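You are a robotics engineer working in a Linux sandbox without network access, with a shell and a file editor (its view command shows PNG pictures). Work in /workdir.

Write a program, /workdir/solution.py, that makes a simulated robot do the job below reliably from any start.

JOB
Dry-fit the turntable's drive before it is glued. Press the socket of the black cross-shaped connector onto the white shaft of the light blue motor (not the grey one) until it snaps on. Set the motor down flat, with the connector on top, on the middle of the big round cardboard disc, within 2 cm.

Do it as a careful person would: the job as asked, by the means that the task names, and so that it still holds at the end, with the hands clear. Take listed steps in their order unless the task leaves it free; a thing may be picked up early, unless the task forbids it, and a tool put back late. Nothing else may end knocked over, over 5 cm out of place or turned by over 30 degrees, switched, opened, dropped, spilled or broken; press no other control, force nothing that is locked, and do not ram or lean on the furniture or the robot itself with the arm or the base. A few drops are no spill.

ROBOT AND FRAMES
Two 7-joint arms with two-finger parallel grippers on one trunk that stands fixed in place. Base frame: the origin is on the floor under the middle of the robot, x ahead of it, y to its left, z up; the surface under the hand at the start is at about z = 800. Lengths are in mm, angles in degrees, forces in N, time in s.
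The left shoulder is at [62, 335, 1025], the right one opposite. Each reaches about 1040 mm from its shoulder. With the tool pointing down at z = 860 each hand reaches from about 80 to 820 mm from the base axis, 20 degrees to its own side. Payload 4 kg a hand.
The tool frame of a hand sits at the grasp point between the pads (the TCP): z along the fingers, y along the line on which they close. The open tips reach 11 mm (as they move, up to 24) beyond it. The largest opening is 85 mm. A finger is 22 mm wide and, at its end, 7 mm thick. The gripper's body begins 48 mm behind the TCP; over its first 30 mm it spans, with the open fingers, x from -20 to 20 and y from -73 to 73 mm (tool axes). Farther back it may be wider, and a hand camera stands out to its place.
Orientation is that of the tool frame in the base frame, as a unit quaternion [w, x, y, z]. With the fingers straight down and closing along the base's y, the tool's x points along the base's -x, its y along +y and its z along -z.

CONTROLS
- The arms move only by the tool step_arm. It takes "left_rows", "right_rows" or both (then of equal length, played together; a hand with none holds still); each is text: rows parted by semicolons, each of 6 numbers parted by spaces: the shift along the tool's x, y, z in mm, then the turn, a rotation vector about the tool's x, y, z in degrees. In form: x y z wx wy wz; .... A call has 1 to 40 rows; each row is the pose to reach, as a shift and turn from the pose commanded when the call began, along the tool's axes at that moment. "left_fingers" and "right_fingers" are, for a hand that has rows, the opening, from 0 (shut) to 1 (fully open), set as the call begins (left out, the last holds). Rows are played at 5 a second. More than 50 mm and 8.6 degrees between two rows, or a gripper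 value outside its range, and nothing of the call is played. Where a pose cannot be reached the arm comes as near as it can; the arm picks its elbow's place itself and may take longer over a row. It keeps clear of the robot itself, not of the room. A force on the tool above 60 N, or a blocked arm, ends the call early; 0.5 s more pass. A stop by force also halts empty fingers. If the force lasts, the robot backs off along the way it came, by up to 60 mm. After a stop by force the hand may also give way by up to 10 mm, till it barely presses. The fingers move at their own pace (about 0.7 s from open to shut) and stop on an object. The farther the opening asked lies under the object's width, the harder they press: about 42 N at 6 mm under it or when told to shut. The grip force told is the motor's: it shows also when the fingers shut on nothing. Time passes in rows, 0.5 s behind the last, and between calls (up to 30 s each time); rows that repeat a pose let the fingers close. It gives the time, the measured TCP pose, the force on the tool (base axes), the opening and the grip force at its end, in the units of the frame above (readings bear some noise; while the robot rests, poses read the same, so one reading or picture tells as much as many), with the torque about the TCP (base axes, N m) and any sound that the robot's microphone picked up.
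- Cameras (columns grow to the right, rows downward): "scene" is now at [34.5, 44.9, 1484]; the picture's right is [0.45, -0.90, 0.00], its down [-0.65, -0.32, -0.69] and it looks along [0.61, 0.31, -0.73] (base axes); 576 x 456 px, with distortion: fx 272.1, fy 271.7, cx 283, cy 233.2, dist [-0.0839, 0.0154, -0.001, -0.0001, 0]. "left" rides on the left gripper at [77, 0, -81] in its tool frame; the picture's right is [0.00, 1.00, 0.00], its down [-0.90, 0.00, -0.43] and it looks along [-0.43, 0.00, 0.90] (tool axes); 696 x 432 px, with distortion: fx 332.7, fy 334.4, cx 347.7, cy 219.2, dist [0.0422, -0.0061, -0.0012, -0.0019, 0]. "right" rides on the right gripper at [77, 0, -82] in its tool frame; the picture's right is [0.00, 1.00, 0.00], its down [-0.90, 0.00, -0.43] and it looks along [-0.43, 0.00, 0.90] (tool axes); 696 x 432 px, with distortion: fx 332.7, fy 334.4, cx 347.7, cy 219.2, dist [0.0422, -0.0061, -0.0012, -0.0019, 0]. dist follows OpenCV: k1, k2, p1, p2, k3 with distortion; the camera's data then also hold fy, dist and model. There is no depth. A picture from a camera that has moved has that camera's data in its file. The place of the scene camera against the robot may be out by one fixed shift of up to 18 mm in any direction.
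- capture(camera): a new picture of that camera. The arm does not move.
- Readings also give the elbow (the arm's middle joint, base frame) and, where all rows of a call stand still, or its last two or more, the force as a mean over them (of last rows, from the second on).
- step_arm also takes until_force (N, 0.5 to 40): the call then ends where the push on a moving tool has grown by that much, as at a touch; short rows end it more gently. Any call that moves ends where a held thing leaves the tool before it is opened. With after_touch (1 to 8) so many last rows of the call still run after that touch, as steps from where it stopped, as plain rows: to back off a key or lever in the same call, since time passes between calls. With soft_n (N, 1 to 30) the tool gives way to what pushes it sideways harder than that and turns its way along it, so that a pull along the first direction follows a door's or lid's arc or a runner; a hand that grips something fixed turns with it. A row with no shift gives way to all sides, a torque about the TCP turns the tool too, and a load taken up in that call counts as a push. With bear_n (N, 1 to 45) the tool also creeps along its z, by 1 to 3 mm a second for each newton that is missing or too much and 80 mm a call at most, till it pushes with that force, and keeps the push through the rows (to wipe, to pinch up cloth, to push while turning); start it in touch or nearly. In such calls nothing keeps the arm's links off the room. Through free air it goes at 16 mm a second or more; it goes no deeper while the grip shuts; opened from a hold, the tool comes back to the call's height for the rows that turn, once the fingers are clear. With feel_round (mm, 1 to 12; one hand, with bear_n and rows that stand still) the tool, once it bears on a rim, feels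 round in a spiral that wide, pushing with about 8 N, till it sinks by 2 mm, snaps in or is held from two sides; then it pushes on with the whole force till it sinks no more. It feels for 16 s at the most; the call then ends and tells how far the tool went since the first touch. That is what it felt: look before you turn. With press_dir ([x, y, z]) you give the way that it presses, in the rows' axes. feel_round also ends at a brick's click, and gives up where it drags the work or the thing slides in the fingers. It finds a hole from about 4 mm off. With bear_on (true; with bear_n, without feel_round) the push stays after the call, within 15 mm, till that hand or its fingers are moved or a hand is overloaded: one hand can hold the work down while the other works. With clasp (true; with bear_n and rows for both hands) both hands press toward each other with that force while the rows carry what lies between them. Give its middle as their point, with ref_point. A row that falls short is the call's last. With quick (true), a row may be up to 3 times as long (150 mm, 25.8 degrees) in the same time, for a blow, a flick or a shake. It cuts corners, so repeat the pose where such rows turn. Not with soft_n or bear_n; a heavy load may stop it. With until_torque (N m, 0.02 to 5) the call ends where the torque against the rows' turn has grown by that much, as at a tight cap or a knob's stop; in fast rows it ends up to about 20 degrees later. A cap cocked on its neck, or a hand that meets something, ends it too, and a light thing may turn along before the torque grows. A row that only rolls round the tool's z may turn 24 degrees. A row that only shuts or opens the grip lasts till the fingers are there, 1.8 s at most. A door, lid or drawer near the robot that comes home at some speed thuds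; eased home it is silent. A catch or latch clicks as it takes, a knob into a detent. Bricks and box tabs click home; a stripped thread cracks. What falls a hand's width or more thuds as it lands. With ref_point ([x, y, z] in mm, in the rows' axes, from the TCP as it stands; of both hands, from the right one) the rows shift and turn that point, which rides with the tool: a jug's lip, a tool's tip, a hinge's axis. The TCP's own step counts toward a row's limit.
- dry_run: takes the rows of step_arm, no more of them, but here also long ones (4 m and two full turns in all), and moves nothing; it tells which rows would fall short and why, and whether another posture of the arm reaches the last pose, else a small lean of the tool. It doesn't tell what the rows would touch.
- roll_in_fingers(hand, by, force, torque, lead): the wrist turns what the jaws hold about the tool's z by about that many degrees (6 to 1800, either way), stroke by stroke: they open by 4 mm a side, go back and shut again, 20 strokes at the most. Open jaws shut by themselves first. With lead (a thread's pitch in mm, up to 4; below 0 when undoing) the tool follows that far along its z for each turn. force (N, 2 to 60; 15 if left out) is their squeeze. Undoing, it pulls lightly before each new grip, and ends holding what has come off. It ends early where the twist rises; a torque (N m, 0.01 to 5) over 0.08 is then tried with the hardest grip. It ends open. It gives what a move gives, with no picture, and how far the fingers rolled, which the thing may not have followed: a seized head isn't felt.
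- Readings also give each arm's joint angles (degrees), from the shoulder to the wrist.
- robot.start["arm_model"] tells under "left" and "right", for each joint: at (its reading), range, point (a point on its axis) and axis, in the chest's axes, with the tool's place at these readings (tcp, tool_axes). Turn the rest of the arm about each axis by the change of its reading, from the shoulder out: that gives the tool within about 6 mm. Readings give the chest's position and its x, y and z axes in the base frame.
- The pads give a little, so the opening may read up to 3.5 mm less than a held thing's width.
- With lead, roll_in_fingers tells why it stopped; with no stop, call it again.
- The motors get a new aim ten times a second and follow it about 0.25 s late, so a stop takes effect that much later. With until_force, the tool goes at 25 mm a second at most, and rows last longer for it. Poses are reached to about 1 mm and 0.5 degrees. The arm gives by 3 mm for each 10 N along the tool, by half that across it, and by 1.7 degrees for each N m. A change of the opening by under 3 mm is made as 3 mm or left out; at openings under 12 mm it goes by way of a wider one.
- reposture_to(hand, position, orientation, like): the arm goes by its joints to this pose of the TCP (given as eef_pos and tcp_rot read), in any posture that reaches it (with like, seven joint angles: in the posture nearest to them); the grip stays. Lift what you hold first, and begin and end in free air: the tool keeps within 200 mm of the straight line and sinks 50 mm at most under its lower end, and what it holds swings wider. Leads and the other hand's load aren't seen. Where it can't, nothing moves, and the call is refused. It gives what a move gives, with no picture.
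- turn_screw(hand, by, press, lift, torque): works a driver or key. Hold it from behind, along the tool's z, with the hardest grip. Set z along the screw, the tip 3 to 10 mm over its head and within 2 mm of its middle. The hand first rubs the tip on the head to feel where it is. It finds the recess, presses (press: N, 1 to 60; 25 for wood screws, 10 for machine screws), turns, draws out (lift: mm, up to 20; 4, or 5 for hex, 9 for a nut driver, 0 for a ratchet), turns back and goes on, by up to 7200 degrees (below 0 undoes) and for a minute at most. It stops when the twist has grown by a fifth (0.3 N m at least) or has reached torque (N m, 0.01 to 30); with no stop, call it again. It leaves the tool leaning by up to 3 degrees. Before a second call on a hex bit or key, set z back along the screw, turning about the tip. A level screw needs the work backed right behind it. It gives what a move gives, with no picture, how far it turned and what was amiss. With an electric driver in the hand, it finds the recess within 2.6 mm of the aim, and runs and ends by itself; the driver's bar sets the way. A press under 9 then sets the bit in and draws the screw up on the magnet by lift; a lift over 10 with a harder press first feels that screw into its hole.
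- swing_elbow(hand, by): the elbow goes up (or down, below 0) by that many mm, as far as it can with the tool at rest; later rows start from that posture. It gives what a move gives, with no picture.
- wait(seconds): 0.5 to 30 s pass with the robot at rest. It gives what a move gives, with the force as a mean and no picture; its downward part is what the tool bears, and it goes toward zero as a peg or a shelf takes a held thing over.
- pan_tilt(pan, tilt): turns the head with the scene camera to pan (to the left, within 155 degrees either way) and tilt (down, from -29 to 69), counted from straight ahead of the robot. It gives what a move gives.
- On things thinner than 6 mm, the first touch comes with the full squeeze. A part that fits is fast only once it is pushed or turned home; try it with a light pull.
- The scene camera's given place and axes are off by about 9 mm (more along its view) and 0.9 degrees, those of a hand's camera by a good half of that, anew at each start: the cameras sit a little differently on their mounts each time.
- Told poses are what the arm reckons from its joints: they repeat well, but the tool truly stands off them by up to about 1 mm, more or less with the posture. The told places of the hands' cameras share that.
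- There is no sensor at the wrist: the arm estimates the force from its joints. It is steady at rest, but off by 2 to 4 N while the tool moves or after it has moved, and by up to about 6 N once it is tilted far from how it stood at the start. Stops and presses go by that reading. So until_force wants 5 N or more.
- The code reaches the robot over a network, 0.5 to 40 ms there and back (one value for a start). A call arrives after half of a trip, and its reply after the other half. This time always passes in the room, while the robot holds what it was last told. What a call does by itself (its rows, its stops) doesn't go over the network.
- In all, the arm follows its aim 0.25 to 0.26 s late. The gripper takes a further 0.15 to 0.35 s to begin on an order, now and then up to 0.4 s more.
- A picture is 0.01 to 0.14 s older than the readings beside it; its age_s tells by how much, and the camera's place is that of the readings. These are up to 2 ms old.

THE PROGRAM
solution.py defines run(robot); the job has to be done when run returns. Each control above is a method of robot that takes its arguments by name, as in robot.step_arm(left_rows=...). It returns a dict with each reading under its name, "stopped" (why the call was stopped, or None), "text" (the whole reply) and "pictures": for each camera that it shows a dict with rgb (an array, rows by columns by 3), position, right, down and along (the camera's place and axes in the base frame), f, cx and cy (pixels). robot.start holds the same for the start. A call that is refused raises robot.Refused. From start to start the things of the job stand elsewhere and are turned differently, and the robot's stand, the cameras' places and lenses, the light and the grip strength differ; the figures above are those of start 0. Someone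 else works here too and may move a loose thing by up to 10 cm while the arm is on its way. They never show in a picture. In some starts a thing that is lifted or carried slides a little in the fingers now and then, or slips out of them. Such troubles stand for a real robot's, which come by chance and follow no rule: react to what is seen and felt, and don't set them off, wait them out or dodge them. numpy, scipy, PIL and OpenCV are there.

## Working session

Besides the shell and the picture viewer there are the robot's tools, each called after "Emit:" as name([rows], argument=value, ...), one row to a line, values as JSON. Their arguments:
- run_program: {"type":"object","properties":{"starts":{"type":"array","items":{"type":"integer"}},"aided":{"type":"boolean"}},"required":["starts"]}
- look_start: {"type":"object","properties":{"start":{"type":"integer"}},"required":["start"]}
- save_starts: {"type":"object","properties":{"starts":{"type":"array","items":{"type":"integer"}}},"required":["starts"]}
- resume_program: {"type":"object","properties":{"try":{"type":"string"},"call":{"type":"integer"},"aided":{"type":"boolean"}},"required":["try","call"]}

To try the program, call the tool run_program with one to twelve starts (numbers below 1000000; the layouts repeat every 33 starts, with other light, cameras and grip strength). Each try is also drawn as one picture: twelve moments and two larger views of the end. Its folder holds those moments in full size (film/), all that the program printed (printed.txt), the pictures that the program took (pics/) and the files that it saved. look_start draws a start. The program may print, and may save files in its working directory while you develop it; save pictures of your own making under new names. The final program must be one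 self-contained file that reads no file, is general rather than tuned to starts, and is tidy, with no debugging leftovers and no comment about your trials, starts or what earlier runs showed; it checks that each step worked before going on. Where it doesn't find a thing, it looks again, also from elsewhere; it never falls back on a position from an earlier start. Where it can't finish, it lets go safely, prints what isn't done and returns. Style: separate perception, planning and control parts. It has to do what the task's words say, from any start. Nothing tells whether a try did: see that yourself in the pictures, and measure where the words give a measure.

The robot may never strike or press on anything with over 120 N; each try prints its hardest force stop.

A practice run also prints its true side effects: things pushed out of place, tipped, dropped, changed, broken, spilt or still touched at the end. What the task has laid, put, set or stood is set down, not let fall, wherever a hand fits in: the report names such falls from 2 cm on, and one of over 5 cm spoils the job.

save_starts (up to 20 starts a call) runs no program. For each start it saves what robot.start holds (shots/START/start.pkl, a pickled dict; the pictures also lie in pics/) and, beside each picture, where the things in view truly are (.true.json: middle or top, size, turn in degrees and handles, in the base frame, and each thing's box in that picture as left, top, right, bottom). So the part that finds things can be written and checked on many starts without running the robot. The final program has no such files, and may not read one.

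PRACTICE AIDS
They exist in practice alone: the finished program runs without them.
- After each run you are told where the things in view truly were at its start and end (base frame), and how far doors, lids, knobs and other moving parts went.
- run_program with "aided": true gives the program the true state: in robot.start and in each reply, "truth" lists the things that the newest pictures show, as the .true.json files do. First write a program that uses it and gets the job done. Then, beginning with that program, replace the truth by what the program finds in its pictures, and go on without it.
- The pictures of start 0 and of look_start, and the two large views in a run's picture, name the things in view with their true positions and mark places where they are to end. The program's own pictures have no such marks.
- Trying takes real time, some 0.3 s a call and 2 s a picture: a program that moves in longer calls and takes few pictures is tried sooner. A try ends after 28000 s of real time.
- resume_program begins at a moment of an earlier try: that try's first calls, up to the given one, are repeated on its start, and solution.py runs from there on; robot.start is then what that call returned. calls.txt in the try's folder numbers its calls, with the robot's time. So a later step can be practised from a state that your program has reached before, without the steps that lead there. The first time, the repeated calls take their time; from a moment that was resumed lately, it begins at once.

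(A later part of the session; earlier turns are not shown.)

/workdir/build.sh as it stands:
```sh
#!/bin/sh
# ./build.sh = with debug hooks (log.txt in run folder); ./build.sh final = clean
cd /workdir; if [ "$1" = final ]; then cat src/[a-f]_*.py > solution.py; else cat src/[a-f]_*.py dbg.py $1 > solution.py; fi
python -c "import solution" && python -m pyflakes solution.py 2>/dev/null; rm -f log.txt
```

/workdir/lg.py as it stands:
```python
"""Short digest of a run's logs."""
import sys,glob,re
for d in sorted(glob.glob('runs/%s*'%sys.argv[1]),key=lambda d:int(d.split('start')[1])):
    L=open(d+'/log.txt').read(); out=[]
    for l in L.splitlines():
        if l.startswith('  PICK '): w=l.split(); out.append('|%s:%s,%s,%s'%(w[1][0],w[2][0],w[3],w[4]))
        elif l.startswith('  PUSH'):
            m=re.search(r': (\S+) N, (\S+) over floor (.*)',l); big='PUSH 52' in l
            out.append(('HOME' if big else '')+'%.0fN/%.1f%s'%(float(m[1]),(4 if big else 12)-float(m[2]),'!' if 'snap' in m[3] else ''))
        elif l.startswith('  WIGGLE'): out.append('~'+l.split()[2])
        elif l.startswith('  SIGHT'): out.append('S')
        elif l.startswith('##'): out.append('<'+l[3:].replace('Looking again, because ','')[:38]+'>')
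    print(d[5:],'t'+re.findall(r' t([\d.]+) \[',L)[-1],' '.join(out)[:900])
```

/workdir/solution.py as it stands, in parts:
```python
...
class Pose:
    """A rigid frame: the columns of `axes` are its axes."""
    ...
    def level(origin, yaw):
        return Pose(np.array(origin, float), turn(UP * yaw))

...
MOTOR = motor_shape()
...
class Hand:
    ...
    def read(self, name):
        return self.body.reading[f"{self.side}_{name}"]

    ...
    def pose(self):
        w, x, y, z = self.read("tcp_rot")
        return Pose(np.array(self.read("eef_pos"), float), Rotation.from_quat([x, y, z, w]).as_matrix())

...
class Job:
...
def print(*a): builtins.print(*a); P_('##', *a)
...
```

Emit:
run_program(starts=[46,47,48,49,51,52,53,54,55,56,57,58])

```text
start 46: the program ran to its end; ended at 164 s after 114 calls; force stops 0; side effects: none; picture: runs/030_start46/film.png
truly, at the start (base frame, mm): blue motor shaft middle [427.0, 27.0, 830.0], turned to 0.0 degrees (shut 0.0, open 360.0); blue turntable motor middle [433.0, 6.0, 812.0], turned -76.0 degrees; cardboard disc middle top [750.0, 0.0, 804.0], turned -90.0 degrees; black cross connector middle [496.0, -98.0, 807.0], turned -90.0 degrees; big cardboard offcut middle [645.0, 319.0, 802.0], turned -88.0 degrees; super glue tube middle [649.0, -298.0, 805.0], turned 118.0 degrees; super glue tube cap middle [676.0, -284.0, 806.0], turned 118.0 degrees; pencil middle [675.0, -425.0, 804.0], turned -76.0 degrees; middle black plastic scrap middle [785.0, -288.0, 801.0], turned -115.0 degrees; cardboard disc middle [749.0, 0.0, 804.0], turned -90.0 degrees; long black plastic scrap middle [855.0, -292.0, 801.0], turned -28.0 degrees; plywood display base middle [780.0, 500.0, 816.0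], turned 180.0 degrees
truly, at the end (base frame, mm): blue turntable motor middle [743.0, -1.0, 816.0], turned -153.0 degrees; cardboard disc middle top [751.0, 0.0, 804.0], turned -90.0 degrees; small cardboard offcut middle [641.0, -559.0, 802.0], turned 1.0 degrees; big cardboard offcut middle [645.0, 319.0, 802.0], turned -88.0 degrees; pencil middle [675.0, -425.0, 804.0], turned -76.0 degrees; motor lead connector middle [665.0, 616.0, 805.0], turned -32.0 degrees; super glue tube middle [649.0, -298.0, 805.0], turned 118.0 degrees; glue stick in the gun middle [751.0, -663.0, 913.0], slid to 0.0 (shut 0.0, open 72.0); right turn button middle [762.0, 459.0, 835.0], turned to -0.0 degrees (shut 0.0, open 90.0); left turn button middle [762.0, 541.0, 835.0], turned to 0.0 degrees (shut 0.0, open 90.0); motor lead middle [628.0, 772.0, 811.0]; glue gun cord middle [649.0, -770.0, 810.0]; plywood display base middle [780.0, 500.0, 816.0], turned 180.0 degrees
truly, parts that move: blue motor shaft turns from 0 (shut) to 360 (open) degrees: 0 at the start, 0 to 0 on the way, 0 at the end; left turn button turns from 0 (shut) to 90 (open) degrees: 0 at the start, 0 to 0 on the way, 0 at the end; glue stick in the gun slides from 0 (shut) to 72 (open) mm: 0 at the start, 0 to 0 on the way, 0 at the end; right turn button turns from 0 (shut) to 90 (open) degrees: -0 at the start, -0 to -0 on the way, -0 at the end; dial turns from 0 (shut) to 355 (open) degrees: 0 at the start, 0 to 0 on the way, 0 at the end
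Done: the connector is snapped on and the motor stands on the disc's middle.

start 47: the program ran to its end; ended at 149 s after 113 calls; force stops 0; side effects: none; picture: runs/030_start47/film.png
truly, at the start (base frame, mm): blue motor shaft middle [471.0, 51.0, 830.0], turned to 0.0 degrees (shut 0.0, open 360.0); blue turntable motor middle [457.0, 34.0, 812.0], turned -127.0 degrees; cardboard disc middle top [750.0, 0.0, 804.0], turned -90.0 degrees; black cross connector middle [496.0, -98.0, 807.0], turned -90.0 degrees; super glue tube middle [649.0, -298.0, 805.0], turned 118.0 degrees; super glue tube cap middle [676.0, -284.0, 806.0], turned 118.0 degrees; big cardboard offcut middle [645.0, 319.0, 802.0], turned -88.0 degrees; pencil middle [675.0, -425.0, 804.0], turned -76.0 degrees; middle black plastic scrap middle [785.0, -288.0, 801.0], turned -115.0 degrees; cardboard disc middle [749.0, 0.0, 804.0], turned -90.0 degrees; small cardboard offcut middle [641.0, -559.0, 802.0], turned 1.0 degrees; right turn button middle [762.0, 459.0, 835.0], turned to -0.0 degrees (shut 0.0, open 90.0); long black plastic scrap middle [855.0, -292.0, 801.0], turned -28.0 degrees
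truly, at the end (base frame, mm): blue motor shaft middle [762.0, 8.0, 834.0], turned to 0.0 degrees (shut 0.0, open 360.0); blue turntable motor middle [742.0, -1.0, 816.0], turned -154.0 degrees; cardboard disc middle top [750.0, 0.0, 804.0], turned -90.0 degrees; small cardboard offcut middle [641.0, -559.0, 802.0], turned 1.0 degrees; big cardboard offcut middle [645.0, 319.0, 802.0], turned -88.0 degrees; pencil middle [675.0, -425.0, 804.0], turned -76.0 degrees; motor lead connector middle [665.0, 616.0, 805.0], turned -32.0 degrees; super glue tube middle [649.0, -298.0, 805.0], turned 118.0 degrees; glue stick in the gun middle [751.0, -663.0, 913.0], slid to 0.0 (shut 0.0, open 72.0); left turn button middle [762.0, 541.0, 835.0], turned to 0.0 degrees (shut 0.0, open 90.0); right turn button middle [762.0, 459.0, 835.0], turned to -0.0 degrees (shut 0.0, open 90.0); super glue tube cap middle [676.0, -284.0, 806.0], turned 118.0 degrees; motor lead middle [628.0, 772.0, 811.0]; glue gun cord middle [649.0, -770.0, 810.0]; plywood display base middle [780.0, 500.0, 816.0], turned 180.0 degrees
truly, parts that move: blue motor shaft turns from 0 (shut) to 360 (open) degrees: 0 at the start, 0 to 0 on the way, 0 at the end; right turn button turns from 0 (shut) to 90 (open) degrees: -0 at the start, -0 to -0 on the way, -0 at the end; left turn button turns from 0 (shut) to 90 (open) degrees: 0 at the start, 0 to 0 on the way, 0 at the end; glue stick in the gun slides from 0 (shut) to 72 (open) mm: 0 at the start, 0 to 0 on the way, 0 at the end; dial turns from 0 (shut) to 355 (open) degrees: 0 at the start, 0 to 0 on the way, 0 at the end
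Looking again, because the right hand lost what it held.
Done: the connector is snapped on and the motor stands on the disc's middle.

start 48: the program ran to its end; ended at 176 s after 124 calls; force stops 0; side effects: none; picture: runs/030_start48/film.png
truly, at the start (base frame, mm): blue motor shaft middle [439.0, 73.0, 830.0], turned to 0.0 degrees (shut 0.0, open 360.0); blue turntable motor middle [445.0, 94.0, 812.0], turned 73.0 degrees; cardboard disc middle top [800.0, 0.0, 804.0], turned -90.0 degrees; black cross connector middle [546.0, -98.0, 807.0], turned -90.0 degrees; super glue tube middle [699.0, -298.0, 805.0], turned 118.0 degrees; big cardboard offcut middle [695.0, 319.0, 802.0], turned -88.0 degrees; super glue tube cap middle [726.0, -284.0, 806.0], turned 118.0 degrees
truly, at the end (base frame, mm): blue turntable motor middle [795.0, 5.0, 816.0], turned 136.0 degrees; cardboard disc middle top [801.0, 0.0, 804.0], turned -90.0 degrees; small cardboard offcut middle [692.0, -559.0, 802.0], turned 1.0 degrees; big cardboard offcut middle [695.0, 319.0, 802.0], turned -88.0 degrees; pencil middle [725.0, -425.0, 804.0], turned -76.0 degrees; motor lead connector middle [715.0, 616.0, 805.0], turned -32.0 degrees; super glue tube middle [699.0, -298.0, 805.0], turned 118.0 degrees
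truly, parts that move: blue motor shaft turns from 0 (shut) to 360 (open) degrees: 0 at the start, 0 to 0 on the way, -0 at the end; dial turns from 0 (shut) to 355 (open) degrees: 0 at the start, 0 to 0 on the way, 0 at the end; grey motor shaft turns from 0 (shut) to 360 (open) degrees: 0 at the start, 0 to 0 on the way, 0 at the end
Done: the connector is snapped on and the motor stands on the disc's middle.

start 49: the program ran to its end; ended at 226 s after 179 calls; force stops 0; side effects: none; picture: runs/030_start49/film.png
truly, at the start (base frame, mm): blue motor shaft middle [437.0, 315.0, 830.0], turned to 0.0 degrees (shut 0.0, open 360.0); blue turntable motor middle [416.0, 322.0, 812.0], turned 161.0 degrees; cardboard disc middle top [750.0, 0.0, 804.0], turned -90.0 degrees; big cardboard offcut middle [645.0, 319.0, 802.0], turned -88.0 degrees; black cross connector middle [496.0, -98.0, 807.0], turned -90.0 degrees; right turn button middle [762.0, 459.0, 835.0], turned to -0.0 degrees (shut 0.0, open 90.0)
truly, at the end (base frame, mm): blue turntable motor middle [741.0, 3.0, 816.0], turned 153.0 degrees; cardboard disc middle top [750.0, 0.0, 804.0], turned -90.0 degrees; small cardboard offcut middle [641.0, -559.0, 802.0], turned 1.0 degrees; big cardboard offcut middle [645.0, 319.0, 802.0], turned -88.0 degrees; pencil middle [675.0, -425.0, 804.0], turned -76.0 degrees; motor lead connector middle [665.0, 616.0, 805.0], turned -32.0 degrees; super glue tube middle [649.0, -298.0, 805.0], turned 118.0 degrees; glue stick in the gun middle [751.0, -663.0, 913.0], slid to 0.0 (shut 0.0, open 72.0); motor lead middle [628.0, 772.0, 811.0]; glue gun cord middle [649.0, -770.0, 810.0]
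truly, parts that move: blue motor shaft turns from 0 (shut) to 360 (open) degrees: 0 at the start, 0 to 0.1 on the way, 0.1 at the end; right turn button turns from 0 (shut) to 90 (open) degrees: -0 at the start, -0 to -0 on the way, -0 at the end; glue stick in the gun slides from 0 (shut) to 72 (open) mm: 0 at the start, 0 to 0 on the way, 0 at the end; dial turns from 0 (shut) to 355 (open) degrees: 0 at the start, 0 to 0 on the way, 0 at the end; grey motor shaft turns from 0 (shut) to 360 (open) degrees: 0 at the start, 0 to 0 on the way, 0 at the end
Done: the connector is snapped on and the motor stands on the disc's middle.

start 51: the program ran to its end; ended at 161 s after 127 calls; force stops 0; side effects: none; picture: runs/030_start51/film.png
truly, at the start (base frame, mm): blue motor shaft middle [443.0, 312.0, 830.0], turned to 0.0 degrees (shut 0.0, open 360.0); blue turntable motor middle [422.0, 315.0, 812.0], turned 172.0 degrees; cardboard disc middle top [800.0, 50.0, 804.0], turned -90.0 degrees; big cardboard offcut middle [695.0, 369.0, 802.0], turned -88.0 degrees; black cross connector middle [546.0, -48.0, 807.0], turned -90.0 degrees; right turn button middle [812.0, 509.0, 835.0], turned to -0.0 degrees (shut 0.0, open 90.0); motor lead connector middle [715.0, 666.0, 805.0], turned -32.0 degrees; plywood display base middle [830.0, 550.0, 816.0], turned 180.0 degrees
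truly, at the end (base frame, mm): blue turntable motor middle [791.0, 54.0, 816.0], turned 159.0 degrees; cardboard disc middle top [801.0, 50.0, 804.0], turned -90.0 degrees; small cardboard offcut middle [691.0, -509.0, 802.0], turned 1.0 degrees; big cardboard offcut middle [695.0, 369.0, 802.0], turned -88.0 degrees; pencil middle [725.0, -375.0, 804.0], turned -76.0 degrees; motor lead connector middle [715.0, 666.0, 805.0], turned -32.0 degrees; glue stick in the gun middle [801.0, -613.0, 913.0], slid to 0.0 (shut 0.0, open 72.0); glue gun cord middle [699.0, -720.0, 810.0]
truly, parts that move: blue motor shaft turns from 0 (shut) to 360 (open) degrees: 0 at the start, 0 to 0 on the way, 0 at the end; right turn button turns from 0 (shut) to 90 (open) degrees: -0 at the start, -0 to -0 on the way, -0 at the end; glue stick in the gun slides from 0 (shut) to 72 (open) mm: 0 at the start, 0 to 0 on the way, 0 at the end; dial turns from 0 (shut) to 355 (open) degrees: 0 at the start, 0 to 0 on the way, 0 at the end; grey motor shaft turns from 0 (shut) to 360 (open) degrees: 0 at the start, 0 to 0 on the way, 0 at the end
Done: the connector is snapped on and the motor stands on the disc's middle.

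start 52: the program ran to its end; ended at 149 s after 119 calls; force stops 0; side effects: none; picture: runs/030_start52/film.png
truly, at the start (base frame, mm): blue motor shaft middle [446.0, 99.0, 830.0], turned to 0.0 degrees (shut 0.0, open 360.0); blue turntable motor middle [429.0, 85.0, 812.0], turned -140.0 degrees; cardboard disc middle top [800.0, 0.0, 804.0], turned -90.0 degrees; black cross connector middle [546.0, -98.0, 807.0], turned -90.0 degrees; super glue tube middle [699.0, -298.0, 805.0], turned 118.0 degrees; super glue tube cap middle [726.0, -284.0, 806.0], turned 118.0 degrees; pencil middle [725.0, -425.0, 804.0], turned -76.0 degrees; big cardboard offcut middle [695.0, 319.0, 802.0], turned -88.0 degrees; middle black plastic scrap middle [835.0, -288.0, 801.0], turned -115.0 degrees; cardboard disc middle [799.0, 0.0, 804.0], turned -90.0 degrees
truly, at the end (base frame, mm): blue motor shaft middle [812.0, 7.0, 834.0], turned to -0.0 degrees (shut 0.0, open 360.0); blue turntable motor middle [793.0, -2.0, 816.0], turned -156.0 degrees; cardboard disc middle top [801.0, 0.0, 804.0], turned -90.0 degrees; small cardboard offcut middle [691.0, -559.0, 802.0], turned 1.0 degrees; big cardboard offcut middle [695.0, 319.0, 802.0], turned -88.0 degrees; pencil middle [725.0, -425.0, 804.0], turned -76.0 degrees; motor lead connector middle [715.0, 616.0, 805.0], turned -32.0 degrees; super glue tube middle [699.0, -298.0, 805.0], turned 118.0 degrees
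truly, parts that move: blue motor shaft turns from 0 (shut) to 360 (open) degrees: 0 at the start, 0 to 0 on the way, -0 at the end; dial turns from 0 (shut) to 355 (open) degrees: 0 at the start, 0 to 0 on the way, 0 at the end
Done: the connector is snapped on and the motor stands on the disc's middle.

start 53: the program ran to its end; ended at 198 s after 132 calls; force stops 0; side effects: none; picture: runs/030_start53/film.png
truly, at the start (base frame, mm): blue motor shaft middle [466.0, -17.0, 830.0], turned to 0.0 degrees (shut 0.0, open 360.0); blue turntable motor middle [466.0, 5.0, 812.0], turned 90.0 degrees; cardboard disc middle top [750.0, -50.0, 804.0], turned -90.0 degrees; black cross connector middle [496.0, -148.0, 807.0], turned -90.0 degrees; super glue tube middle [649.0, -348.0, 805.0], turned 118.0 degrees; super glue tube cap middle [676.0, -334.0, 806.0], turned 118.0 degrees; big cardboard offcut middle [645.0, 269.0, 802.0], turned -88.0 degrees; pencil middle [675.0, -475.0, 804.0], turned -76.0 degrees; middle black plastic scrap middle [785.0, -338.0, 801.0], turned -115.0 degrees; small cardboard offcut middle [641.0, -609.0, 802.0], turned 1.0 degrees; cardboard disc middle [749.0, -50.0, 804.0], turned -90.0 degrees
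truly, at the end (base frame, mm): blue turntable motor middle [743.0, -44.0, 816.0], turned 131.0 degrees; cardboard disc middle top [750.0, -50.0, 804.0], turned -90.0 degrees; small cardboard offcut middle [641.0, -609.0, 802.0], turned 1.0 degrees; motor lead connector middle [665.0, 566.0, 805.0], turned -32.0 degrees; pencil middle [675.0, -475.0, 804.0], turned -76.0 degrees; big cardboard offcut middle [645.0, 269.0, 802.0], turned -88.0 degrees; super glue tube middle [649.0, -348.0, 805.0], turned 118.0 degrees; motor lead middle [628.0, 722.0, 811.0]; glue stick in the gun middle [751.0, -713.0, 913.0], slid to 0.0 (shut 0.0, open 72.0)
truly, parts that move: blue motor shaft turns from 0 (shut) to 360 (open) degrees: 0 at the start, 0 to 0 on the way, -0 at the end; glue stick in the gun slides from 0 (shut) to 72 (open) mm: 0 at the start, 0 to 0 on the way, 0 at the end; dial turns from 0 (shut) to 355 (open) degrees: 0 at the start, 0 to 0 on the way, 0 at the end; right turn button turns from 0 (shut) to 90 (open) degrees: -0 at the start, -0 to -0 on the way, -0 at the end; grey motor shaft turns from 0 (shut) to 360 (open) degrees: 0 at the start, 0 to 0 on the way, 0 at the end
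Looking again, because the left hand lost what it held.
Done: the connector is snapped on and the motor stands on the disc's middle.

start 54: the program ran to its end; ended at 171 s after 119 calls; force stops 0; side effects: none; picture: runs/030_start54/film.png
truly, at the start (base frame, mm): blue motor shaft middle [532.0, -17.0, 830.0], turned to 0.0 degrees (shut 0.0, open 360.0); blue turntable motor middle [530.0, 4.0, 812.0], turned 95.0 degrees; cardboard disc middle top [800.0, -50.0, 804.0], turned -90.0 degrees; black cross connector middle [546.0, -148.0, 807.0], turned -90.0 degrees; big cardboard offcut middle [695.0, 269.0, 802.0], turned -88.0 degrees; super glue tube middle [699.0, -348.0, 805.0], turned 118.0 degrees; super glue tube cap middle [726.0, -334.0, 806.0], turned 118.0 degrees; cardboard disc middle [799.0, -50.0, 804.0], turned -90.0 degrees; pencil middle [725.0, -475.0, 804.0], turned -76.0 degrees
truly, at the end (base frame, mm): blue turntable motor middle [794.0, -47.0, 816.0], turned 152.0 degrees; cardboard disc middle top [801.0, -50.0, 804.0], turned -90.0 degrees; small cardboard offcut middle [691.0, -609.0, 802.0], turned 1.0 degrees; big cardboard offcut middle [695.0, 269.0, 802.0], turned -88.0 degrees; motor lead connector middle [715.0, 566.0, 805.0], turned -32.0 degrees; pencil middle [725.0, -475.0, 804.0], turned -76.0 degrees; super glue tube middle [699.0, -348.0, 805.0], turned 118.0 degrees; motor lead middle [678.0, 722.0, 811.0]
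truly, parts that move: blue motor shaft turns from 0 (shut) to 360 (open) degrees: 0 at the start, 0 to 0 on the way, -0 at the end; dial turns from 0 (shut) to 355 (open) degrees: 0 at the start, 0 to 0 on the way, 0 at the end; grey motor shaft turns from 0 (shut) to 360 (open) degrees: 0 at the start, 0 to 0 on the way, 0 at the end
Done: the connector is snapped on and the motor stands on the disc's middle.

start 55: the program ran to its end; ended at 211 s after 156 calls; force stops 0; side effects: none; picture: runs/030_start55/film.png
truly, at the start (base frame, mm): blue motor shaft middle [542.0, 140.0, 830.0], turned to 0.0 degrees (shut 0.0, open 360.0); blue turntable motor middle [564.0, 138.0, 812.0], turned -5.0 degrees; cardboard disc middle top [800.0, 0.0, 804.0], turned -90.0 degrees; black cross connector middle [546.0, -98.0, 807.0], turned -90.0 degrees; super glue tube middle [699.0, -298.0, 805.0], turned 118.0 degrees; super glue tube cap middle [726.0, -284.0, 806.0], turned 118.0 degrees; big cardboard offcut middle [695.0, 319.0, 802.0], turned -88.0 degrees; cardboard disc middle [799.0, 0.0, 804.0], turned -90.0 degrees; middle black plastic scrap middle [835.0, -288.0, 801.0], turned -115.0 degrees; pencil middle [725.0, -425.0, 804.0], turned -76.0 degrees
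truly, at the end (base frame, mm): blue turntable motor middle [795.0, -4.0, 816.0], turned -137.0 degrees; cardboard disc middle top [801.0, 0.0, 804.0], turned -90.0 degrees; small cardboard offcut middle [691.0, -559.0, 802.0], turned 1.0 degrees; big cardboard offcut middle [695.0, 319.0, 802.0], turned -88.0 degrees; motor lead connector middle [715.0, 616.0, 805.0], turned -32.0 degrees; pencil middle [725.0, -425.0, 804.0], turned -76.0 degrees; super glue tube middle [699.0, -298.0, 805.0], turned 118.0 degrees
truly, parts that move: blue motor shaft turns from 0 (shut) to 360 (open) degrees: 0 at the start, 0 to 0 on the way, -0 at the end; right turn button turns from 0 (shut) to 90 (open) degrees: -0 at the start, -0 to -0 on the way, -0 at the end; dial turns from 0 (shut) to 355 (open) degrees: 0 at the start, 0 to 0 on the way, 0 at the end; grey motor shaft turns from 0 (shut) to 360 (open) degrees: 0 at the start, 0 to 0 on the way, 0 at the end
Looking again, because the left hand lost what it held.
The motor has slid in the fingers: taking it anew.
Done: the connector is snapped on and the motor stands on the disc's middle.

start 56: the program ran to its end; ended at 172 s after 134 calls; force stops 0; side effects: none; picture: runs/030_start56/film.png
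truly, at the start (base frame, mm): blue motor shaft middle [622.0, 326.0, 830.0], turned to 0.0 degrees (shut 0.0, open 360.0); blue turntable motor middle [601.0, 331.0, 812.0], turned 167.0 degrees; cardboard disc middle top [850.0, 0.0, 804.0], turned -90.0 degrees; black cross connector middle [596.0, -98.0, 807.0], turned -90.0 degrees; big cardboard offcut middle [745.0, 319.0, 802.0], turned -88.0 degrees
truly, at the end (base frame, mm): blue turntable motor middle [842.0, 2.0, 816.0], turned 157.0 degrees; cardboard disc middle top [851.0, 0.0, 804.0], turned -90.0 degrees; small cardboard offcut middle [741.0, -559.0, 802.0], turned 1.0 degrees; big cardboard offcut middle [745.0, 319.0, 802.0], turned -88.0 degrees
truly, parts that move: blue motor shaft turns from 0 (shut) to 360 (open) degrees: 0 at the start, 0 to 0 on the way, 0 at the end; right turn button turns from 0 (shut) to 90 (open) degrees: -0 at the start, -0 to -0 on the way, -0 at the end; left turn button turns from 0 (shut) to 90 (open) degrees: 0 at the start, 0 to 0 on the way, 0 at the end; dial turns from 0 (shut) to 355 (open) degrees: 0 at the start, 0 to 0 on the way, 0 at the end; grey motor shaft turns from 0 (shut) to 360 (open) degrees: 0 at the start, 0 to 0 on the way, 0 at the end
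Done: the connector is snapped on and the motor stands on the disc's middle.

start 57: the program ran to its end; ended at 153 s after 114 calls; force stops 0; side effects: none; picture: runs/030_start57/film.png
truly, at the start (base frame, mm): blue motor shaft middle [547.0, 41.0, 830.0], turned to 0.0 degrees (shut 0.0, open 360.0); blue turntable motor middle [525.0, 43.0, 812.0], turned 175.0 degrees; cardboard disc middle top [800.0, 0.0, 804.0], turned -90.0 degrees; black cross connector middle [546.0, -98.0, 807.0], turned -90.0 degrees; super glue tube middle [699.0, -298.0, 805.0], turned 118.0 degrees; super glue tube cap middle [726.0, -284.0, 806.0], turned 118.0 degrees; big cardboard offcut middle [695.0, 319.0, 802.0], turned -88.0 degrees; pencil middle [725.0, -425.0, 804.0], turned -76.0 degrees; cardboard disc middle [799.0, 0.0, 804.0], turned -90.0 degrees; middle black plastic scrap middle [835.0, -288.0, 801.0], turned -115.0 degrees
truly, at the end (base frame, mm): blue turntable motor middle [792.0, 2.0, 816.0], turned 176.0 degrees; cardboard disc middle top [800.0, 0.0, 804.0], turned -90.0 degrees; small cardboard offcut middle [691.0, -559.0, 802.0], turned 1.0 degrees; big cardboard offcut middle [695.0, 319.0, 802.0], turned -88.0 degrees; pencil middle [725.0, -425.0, 804.0], turned -76.0 degrees; motor lead connector middle [715.0, 616.0, 805.0], turned -32.0 degrees; super glue tube middle [699.0, -298.0, 805.0], turned 118.0 degrees
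truly, parts that move: blue motor shaft turns from 0 (shut) to 360 (open) degrees: 0 at the start, 0 to 0 on the way, -0 at the end; dial turns from 0 (shut) to 355 (open) degrees: 0 at the start, 0 to 0 on the way, 0 at the end; grey motor shaft turns from 0 (shut) to 360 (open) degrees: 0 at the start, 0 to 0 on the way, 0 at the end
Done: the connector is snapped on and the motor stands on the disc's middle.

start 58: the program ran to its end; ended at 175 s after 118 calls; force stops 0; side effects: none; picture: runs/030_start58/film.png
truly, at the start (base frame, mm): blue motor shaft middle [416.0, 121.0, 830.0], turned to 0.0 degrees (shut 0.0, open 360.0); blue turntable motor middle [438.0, 124.0, 812.0], turned 8.0 degrees; cardboard disc middle top [750.0, -50.0, 804.0], turned -90.0 degrees; black cross connector middle [496.0, -148.0, 807.0], turned -90.0 degrees; super glue tube middle [649.0, -348.0, 805.0], turned 118.0 degrees; super glue tube cap middle [676.0, -334.0, 806.0], turned 118.0 degrees; big cardboard offcut middle [645.0, 269.0, 802.0], turned -88.0 degrees; pencil middle [675.0, -475.0, 804.0], turned -76.0 degrees; middle black plastic scrap middle [785.0, -338.0, 801.0], turned -115.0 degrees; cardboard disc middle [749.0, -50.0, 804.0], turned -90.0 degrees; long black plastic scrap middle [855.0, -342.0, 801.0], turned -28.0 degrees
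truly, at the end (base frame, mm): blue turntable motor middle [740.0, -53.0, 816.0], turned -158.0 degrees; cardboard disc middle top [750.0, -50.0, 804.0], turned -90.0 degrees; small cardboard offcut middle [641.0, -609.0, 802.0], turned 1.0 degrees; pencil middle [675.0, -475.0, 804.0], turned -76.0 degrees; motor lead connector middle [665.0, 566.0, 805.0], turned -32.0 degrees; big cardboard offcut middle [645.0, 269.0, 802.0], turned -88.0 degrees; super glue tube middle [649.0, -348.0, 805.0], turned 118.0 degrees; motor lead middle [628.0, 722.0, 811.0]; left turn button middle [762.0, 491.0, 835.0], turned to 0.0 degrees (shut 0.0, open 90.0); glue stick in the gun middle [751.0, -713.0, 913.0], slid to 0.0 (shut 0.0, open 72.0); right turn button middle [762.0, 409.0, 835.0], turned to -0.0 degrees (shut 0.0, open 90.0)
truly, parts that move: blue motor shaft turns from 0 (shut) to 360 (open) degrees: 0 at the start, 0 to 0 on the way, 0 at the end; left turn button turns from 0 (shut) to 90 (open) degrees: 0 at the start, 0 to 0 on the way, 0 at the end; glue stick in the gun slides from 0 (shut) to 72 (open) mm: 0 at the start, 0 to 0 on the way, 0 at the end; right turn button turns from 0 (shut) to 90 (open) degrees: -0 at the start, -0 to -0 on the way, -0 at the end; dial turns from 0 (shut) to 355 (open) degrees: 0 at the start, 0 to 0 on the way, 0 at the end
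Done: the connector is snapped on and the motor stands on the disc's middle.
```

```bash
cd /workdir && python lg.py 029; python lg.py 030
```

```text
029_start45 t174.2 |c:l,h47,l0 S 12N/2.3 ~3.7 16N/3.8 20N/4.2 HOME32N/0.4! |m:r,h-180,l30 <Done: the connector is snapped on and >
030_start46 t163.9 |c:l,h47,l0 S 8N/2.8 14N/3.7 19N/4.8 HOME15N/0.0! |m:r,h-180,l15 <Done: the connector is snapped on and >
030_start47 t149.2 |c:r,h137,l0 S 14N/-0.2 ~-0.3 17N/-0.3 S 10N/3.4 16N/4.9 14N/8.6! |m:r,h-180,l15 <the right hand lost what it held.> |m:r,h-180,l15 <Done: the connector is snapped on and >
030_start48 t175.8 |c:r,h47,l0 S 12N/0.3 ~2.5 14N/3.3 20N/3.9 HOME31N/0.3! |m:l,h-180,l25 <Done: the connector is snapped on and >
030_start49 t225.9 |c:l,h137,l0 S 13N/0.0 ~-0.1 16N/-0.1 S 16N/-0.2 ~0.0 17N/0.0 S 17N/-0.2 ~-0.1 17N/-0.1 S 15N/0.3 ~0.5 17N/0.5 S 16N/-0.3 ~-0.3 17N/-0.3 S 16N/-0.3 ~-0.3 17N/-0.3 S 16N/-0.1 ~-0.2 16N/-0.2 S 9N/3.6 16N/5.0 15N/8.6! |m:l,h-180,l10 <Done: the connector is snapped on and >
030_start51 t160.8 |c:l,h137,l0 S 15N/-0.2 ~-0.1 16N/-0.1 S 13N/0.5 ~3.7 18N/4.3 21N/4.7 HOME21N/0.2! |m:l,h-180,l10 <Done: the connector is snapped on and >
030_start52 t148.9 |c:r,h137,l0 S 12N/0.1 ~2.3 15N/3.3 20N/4.0 HOME31N/0.5! |m:r,h-180,l25 <Done: the connector is snapped on and >
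030_start53 t198.4 |c:l,h-43,l0 S 10N/2.9 16N/4.8 21N/5.3 HOME28N/0.6! |m:l,h-180,l20 <the left hand lost what it held.> |m:l,h-180,l20 <Done: the connector is snapped on and >
030_start54 t170.7 |c:r,h47,l0 S 13N/2.1 ~3.3 16N/3.3 20N/4.1 HOME28N/0.5! |m:l,h-180,l25 <Done: the connector is snapped on and >
030_start55 t211.0 |c:l,h47,l0 S 9N/3.6 15N/4.4 21N/5.4 HOME23N/0.4! |m:l,h0,l0 <the left hand lost what it held.> |m:r,h-180,l20 <The motor has slid in the fingers: tak> |m:r,h-180,l25 <Done: the connector is snapped on and >
030_start56 t172.3 |c:l,h137,l0 S 12N/0.0 ~-0.0 14N/0.0 S 13N/0.5 ~4.0 15N/4.4 21N/5.4 HOME22N/0.2! |m:l,h-180,l30 <Done: the connector is snapped on and >
030_start57 t152.6 |c:r,h137,l0 S 8N/3.3 15N/4.5 20N/5.5 HOME14N/-0.4! |m:l,h-180,l25 <Done: the connector is snapped on and >
030_start58 t174.5 |c:r,h47,l0 S 10N/3.3 15N/3.9 20N/4.4 HOME19N/-0.3! |m:r,h-180,l10 <Done: the connector is snapped on and >
```

```bash
cd /workdir; python - <<'EOF'
import glob,re,numpy as np
out=[]
for d in sorted(glob.glob('runs/01[14568]*')+glob.glob('runs/02[0789]*')+glob.glob('runs/030*')):
    last={}; cur=None
    try: L=open(d+'/log.txt').read().splitlines()
    except: continue
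    for l in L:
        if l.startswith('  PICK '): cur=l.split()[1]
        if l.startswith('  PICKED'): last.pop(cur,None)
        m=re.search(r"FIND (\w+) .* -> \('\[\s*(\S+)\s+(\S+)",l)
        if m:
            p=np.array([float(m[2]),float(m[3])])
            if m[1] in last and np.linalg.norm(p-last[m[1]])>25: out.append('%s %s %.0f'%(d[5:],m[1],np.linalg.norm(p-last[m[1]])))
            last[m[1]]=p
print(out)
EOF
./build.sh final; grep -n -i -E "debug|trial|start [0-9]|run [0-9]|open\(|truth|TODO" solution.py; grep -n "#" solution.py | grep -v "# ===" | cut -c1-130; tail -20 solution.py | head -3; wc -l solution.py
```

```text
['014_start4 motor 324', '015_start17 motor 57']
17:# Geometry
94:# Models of the parts and of the gripper
96:# A part's frame lies in its foot, with z up. The flats of the D-shaped shaft
97:# and of the socket both face +x, so the two fit when their yaws are equal.
207:# Perception
307:        # Black in warm light has the hue of cardboard, so cardboard must also be light.
558:        # From afar the thin arms take on the bench's colour, but they are dark unless they gleam.
615:# Planning
798:# Control
1019:            # The load has swung round and hangs lower, yet too high to be let go.
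1025:# Searching: where to point the cameras
1120:# The job
1129:# Where to aim the socket, relative to the shaft: its lead-in's middle, then round that.
            try:
                self.body.hands[side].recover()
            except Setback as setback:
1345 solution.py
```

```bash
cd /workdir && cat > q5.py <<'EOF'
# practice probe: stale positions, as if things had been moved after they were seen
import collections
_c=collections.Counter()
def _stale(key,when,pose,d):
    _c[key]+=1
    if _c[key]!=when: return pose
    print('STALE',key); return Pose(pose.origin+np.array([*d,0.]),pose.axes)
_sc=Job.start_connector; _hv=Job.hover; _dl=Job.deliver; _ph=Job.press_home
Job.start_connector=lambda j,c,m,p:_sc(j,_stale('cross',1,c,(-40,-70)),_stale('motor',3,m,(30,60)),p)
def _hover(j,side,shape,pose,grip,*a):
    h,p=_hv(j,side,shape,pose,grip,*a)
    kind='hover '+shape.name+(' press' if shape is MOTOR and not j.snapped and j.started else '')
    return h,_stale(kind,1,p,(22,-25))
Job.hover=_hover
Job.deliver=lambda j,m,d:_dl(j,_stale('deliver',1,m,(-30,60)),_stale('disc',3,Pose.level(d,0),(-50,50)).origin)
EOF
./build.sh q5.py
```

```text
(no output)
```

Emit:
run_program(starts=[35,45], aided=true)

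```text
start 35: the program ran to its end; ended at 310 s after 238 calls; force stops 0; side effects: none; picture: runs/031_start35/film.png
truly, at the start (base frame, mm): blue motor shaft middle [445.0, 48.0, 830.0], turned to 0.0 degrees (shut 0.0, open 360.0); blue turntable motor middle [458.0, 66.0, 812.0], turned 54.0 degrees; cardboard disc middle top [800.0, 0.0, 804.0], turned -90.0 degrees; black cross connector middle [546.0, -98.0, 807.0], turned -90.0 degrees; big cardboard offcut middle [695.0, 319.0, 802.0], turned -88.0 degrees; super glue tube middle [699.0, -298.0, 805.0], turned 118.0 degrees; super glue tube cap middle [726.0, -284.0, 806.0], turned 118.0 degrees; pencil middle [725.0, -425.0, 804.0], turned -76.0 degrees; middle black plastic scrap middle [835.0, -288.0, 801.0], turned -115.0 degrees; cardboard disc middle [799.0, 0.0, 804.0], turned -90.0 degrees
truly, at the end (base frame, mm): blue turntable motor middle [793.0, 5.0, 816.0], turned 135.0 degrees; cardboard disc middle top [801.0, 0.0, 804.0], turned -90.0 degrees; small cardboard offcut middle [691.0, -559.0, 802.0], turned 1.0 degrees; big cardboard offcut middle [695.0, 319.0, 802.0], turned -88.0 degrees; pencil middle [725.0, -425.0, 804.0], turned -76.0 degrees; motor lead connector middle [715.0, 616.0, 805.0], turned -32.0 degrees; super glue tube middle [699.0, -298.0, 805.0], turned 118.0 degrees
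truly, parts that move: blue motor shaft turns from 0 (shut) to 360 (open) degrees: 0 at the start, 0 to 0 on the way, 0 at the end; dial turns from 0 (shut) to 355 (open) degrees: 0 at the start, 0 to 0 on the way, 0 at the end; grey motor shaft turns from 0 (shut) to 360 (open) degrees: 0 at the start, 0 to 0 on the way, 0 at the end
STALE cross
Looking again, because the connector is not seen from all sides.
STALE hover connector
Looking again, because the grip is wrong: the fingers are 7 mm apart.
STALE motor
Looking again, because the motor is not where it was.
STALE hover motor
Looking again, because the fingers met something on the way down.
STALE hover motor press
Looking again, because the connector did not snap on.
STALE deliver
Looking again, because the motor is not where it was.
Done: the connector is snapped on and the motor stands on the disc's middle.

start 45: the program ran to its end; ended at 326 s after 223 calls; force stops 0; side effects: none; picture: runs/031_start45/film.png
truly, at the start (base frame, mm): blue motor shaft middle [585.0, 301.0, 830.0], turned to 0.0 degrees (shut 0.0, open 360.0); blue turntable motor middle [580.0, 280.0, 812.0], turned -102.0 degrees; cardboard disc middle top [850.0, 0.0, 804.0], turned -90.0 degrees; black cross connector middle [596.0, -98.0, 807.0], turned -90.0 degrees; big cardboard offcut middle [745.0, 319.0, 802.0], turned -88.0 degrees; super glue tube middle [749.0, -298.0, 805.0], turned 118.0 degrees; super glue tube cap middle [776.0, -284.0, 806.0], turned 118.0 degrees
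truly, at the end (base frame, mm): blue turntable motor middle [842.0, -1.0, 816.0], turned -156.0 degrees; cardboard disc middle top [851.0, 0.0, 804.0], turned -90.0 degrees; small cardboard offcut middle [742.0, -559.0, 802.0], turned 1.0 degrees; big cardboard offcut middle [745.0, 319.0, 802.0], turned -88.0 degrees
truly, parts that move: blue motor shaft turns from 0 (shut) to 360 (open) degrees: 0 at the start, 0 to 0 on the way, 0 at the end; right turn button turns from 0 (shut) to 90 (open) degrees: -0 at the start, -0 to -0 on the way, -0 at the end; left turn button turns from 0 (shut) to 90 (open) degrees: 0 at the start, 0 to 0 on the way, 0 at the end; grey motor shaft turns from 0 (shut) to 360 (open) degrees: 0 at the start, 0 to 0 on the way, 0 at the end; dial turns from 0 (shut) to 355 (open) degrees: 0 at the start, 0 to 0 on the way, 0 at the end
STALE cross
Looking again, because the connector is not seen from all sides.
STALE hover connector
Looking again, because the grip is wrong: the fingers are 7 mm apart.
STALE motor
Looking again, because the motor is not where it was.
STALE hover motor
Looking again, because the grip is wrong: the fingers are 0 mm apart.
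STALE hover motor press
Looking again, because the connector did not snap on.
STALE deliver
Looking again, because the motor is not seen from all sides.
Done: the connector is snapped on and the motor stands on the disc's middle.
```

```bash
cd /workdir && ./build.sh final; python lg.py 031 | sed 's/<[^>]*>/*/g'
```

```text
031_start35 t309.7 * |c:r,h47,l0 * |c:r,h47,l0 * * * |c:l,h-43,l0 * |m:l,h-180,l0 * * |c:l,h-43,l0 S 14N/0.8 ~1.0 14N/1.0 S 9N/3.1 15N/4.6 21N/5.1 * HOME-2N/14.6 * HOME36N/0.4! * |m:l,h-180,l20 * |m:l,h-180,l25 *
031_start45 t325.6 * |c:l,h47,l0 * |c:l,h47,l0 * * * |c:l,h47,l0 * |m:l,h-180,l0 * * |c:l,h47,l0 S 11N/3.5 ~3.7 14N/3.8 22N/4.3 * HOME0N/19.1 * HOME28N/0.8! * |m:r,h-180,l30 * |m:r,h-180,l30 *
```

```bash
cd /workdir && ./build.sh final; md5sum solution.py; cp solution.py final_032.py; grep -c "_wrap\|STALE" solution.py
```

```text
206eebc2c0ef02a01e84c94b56090fcd  solution.py
0
```

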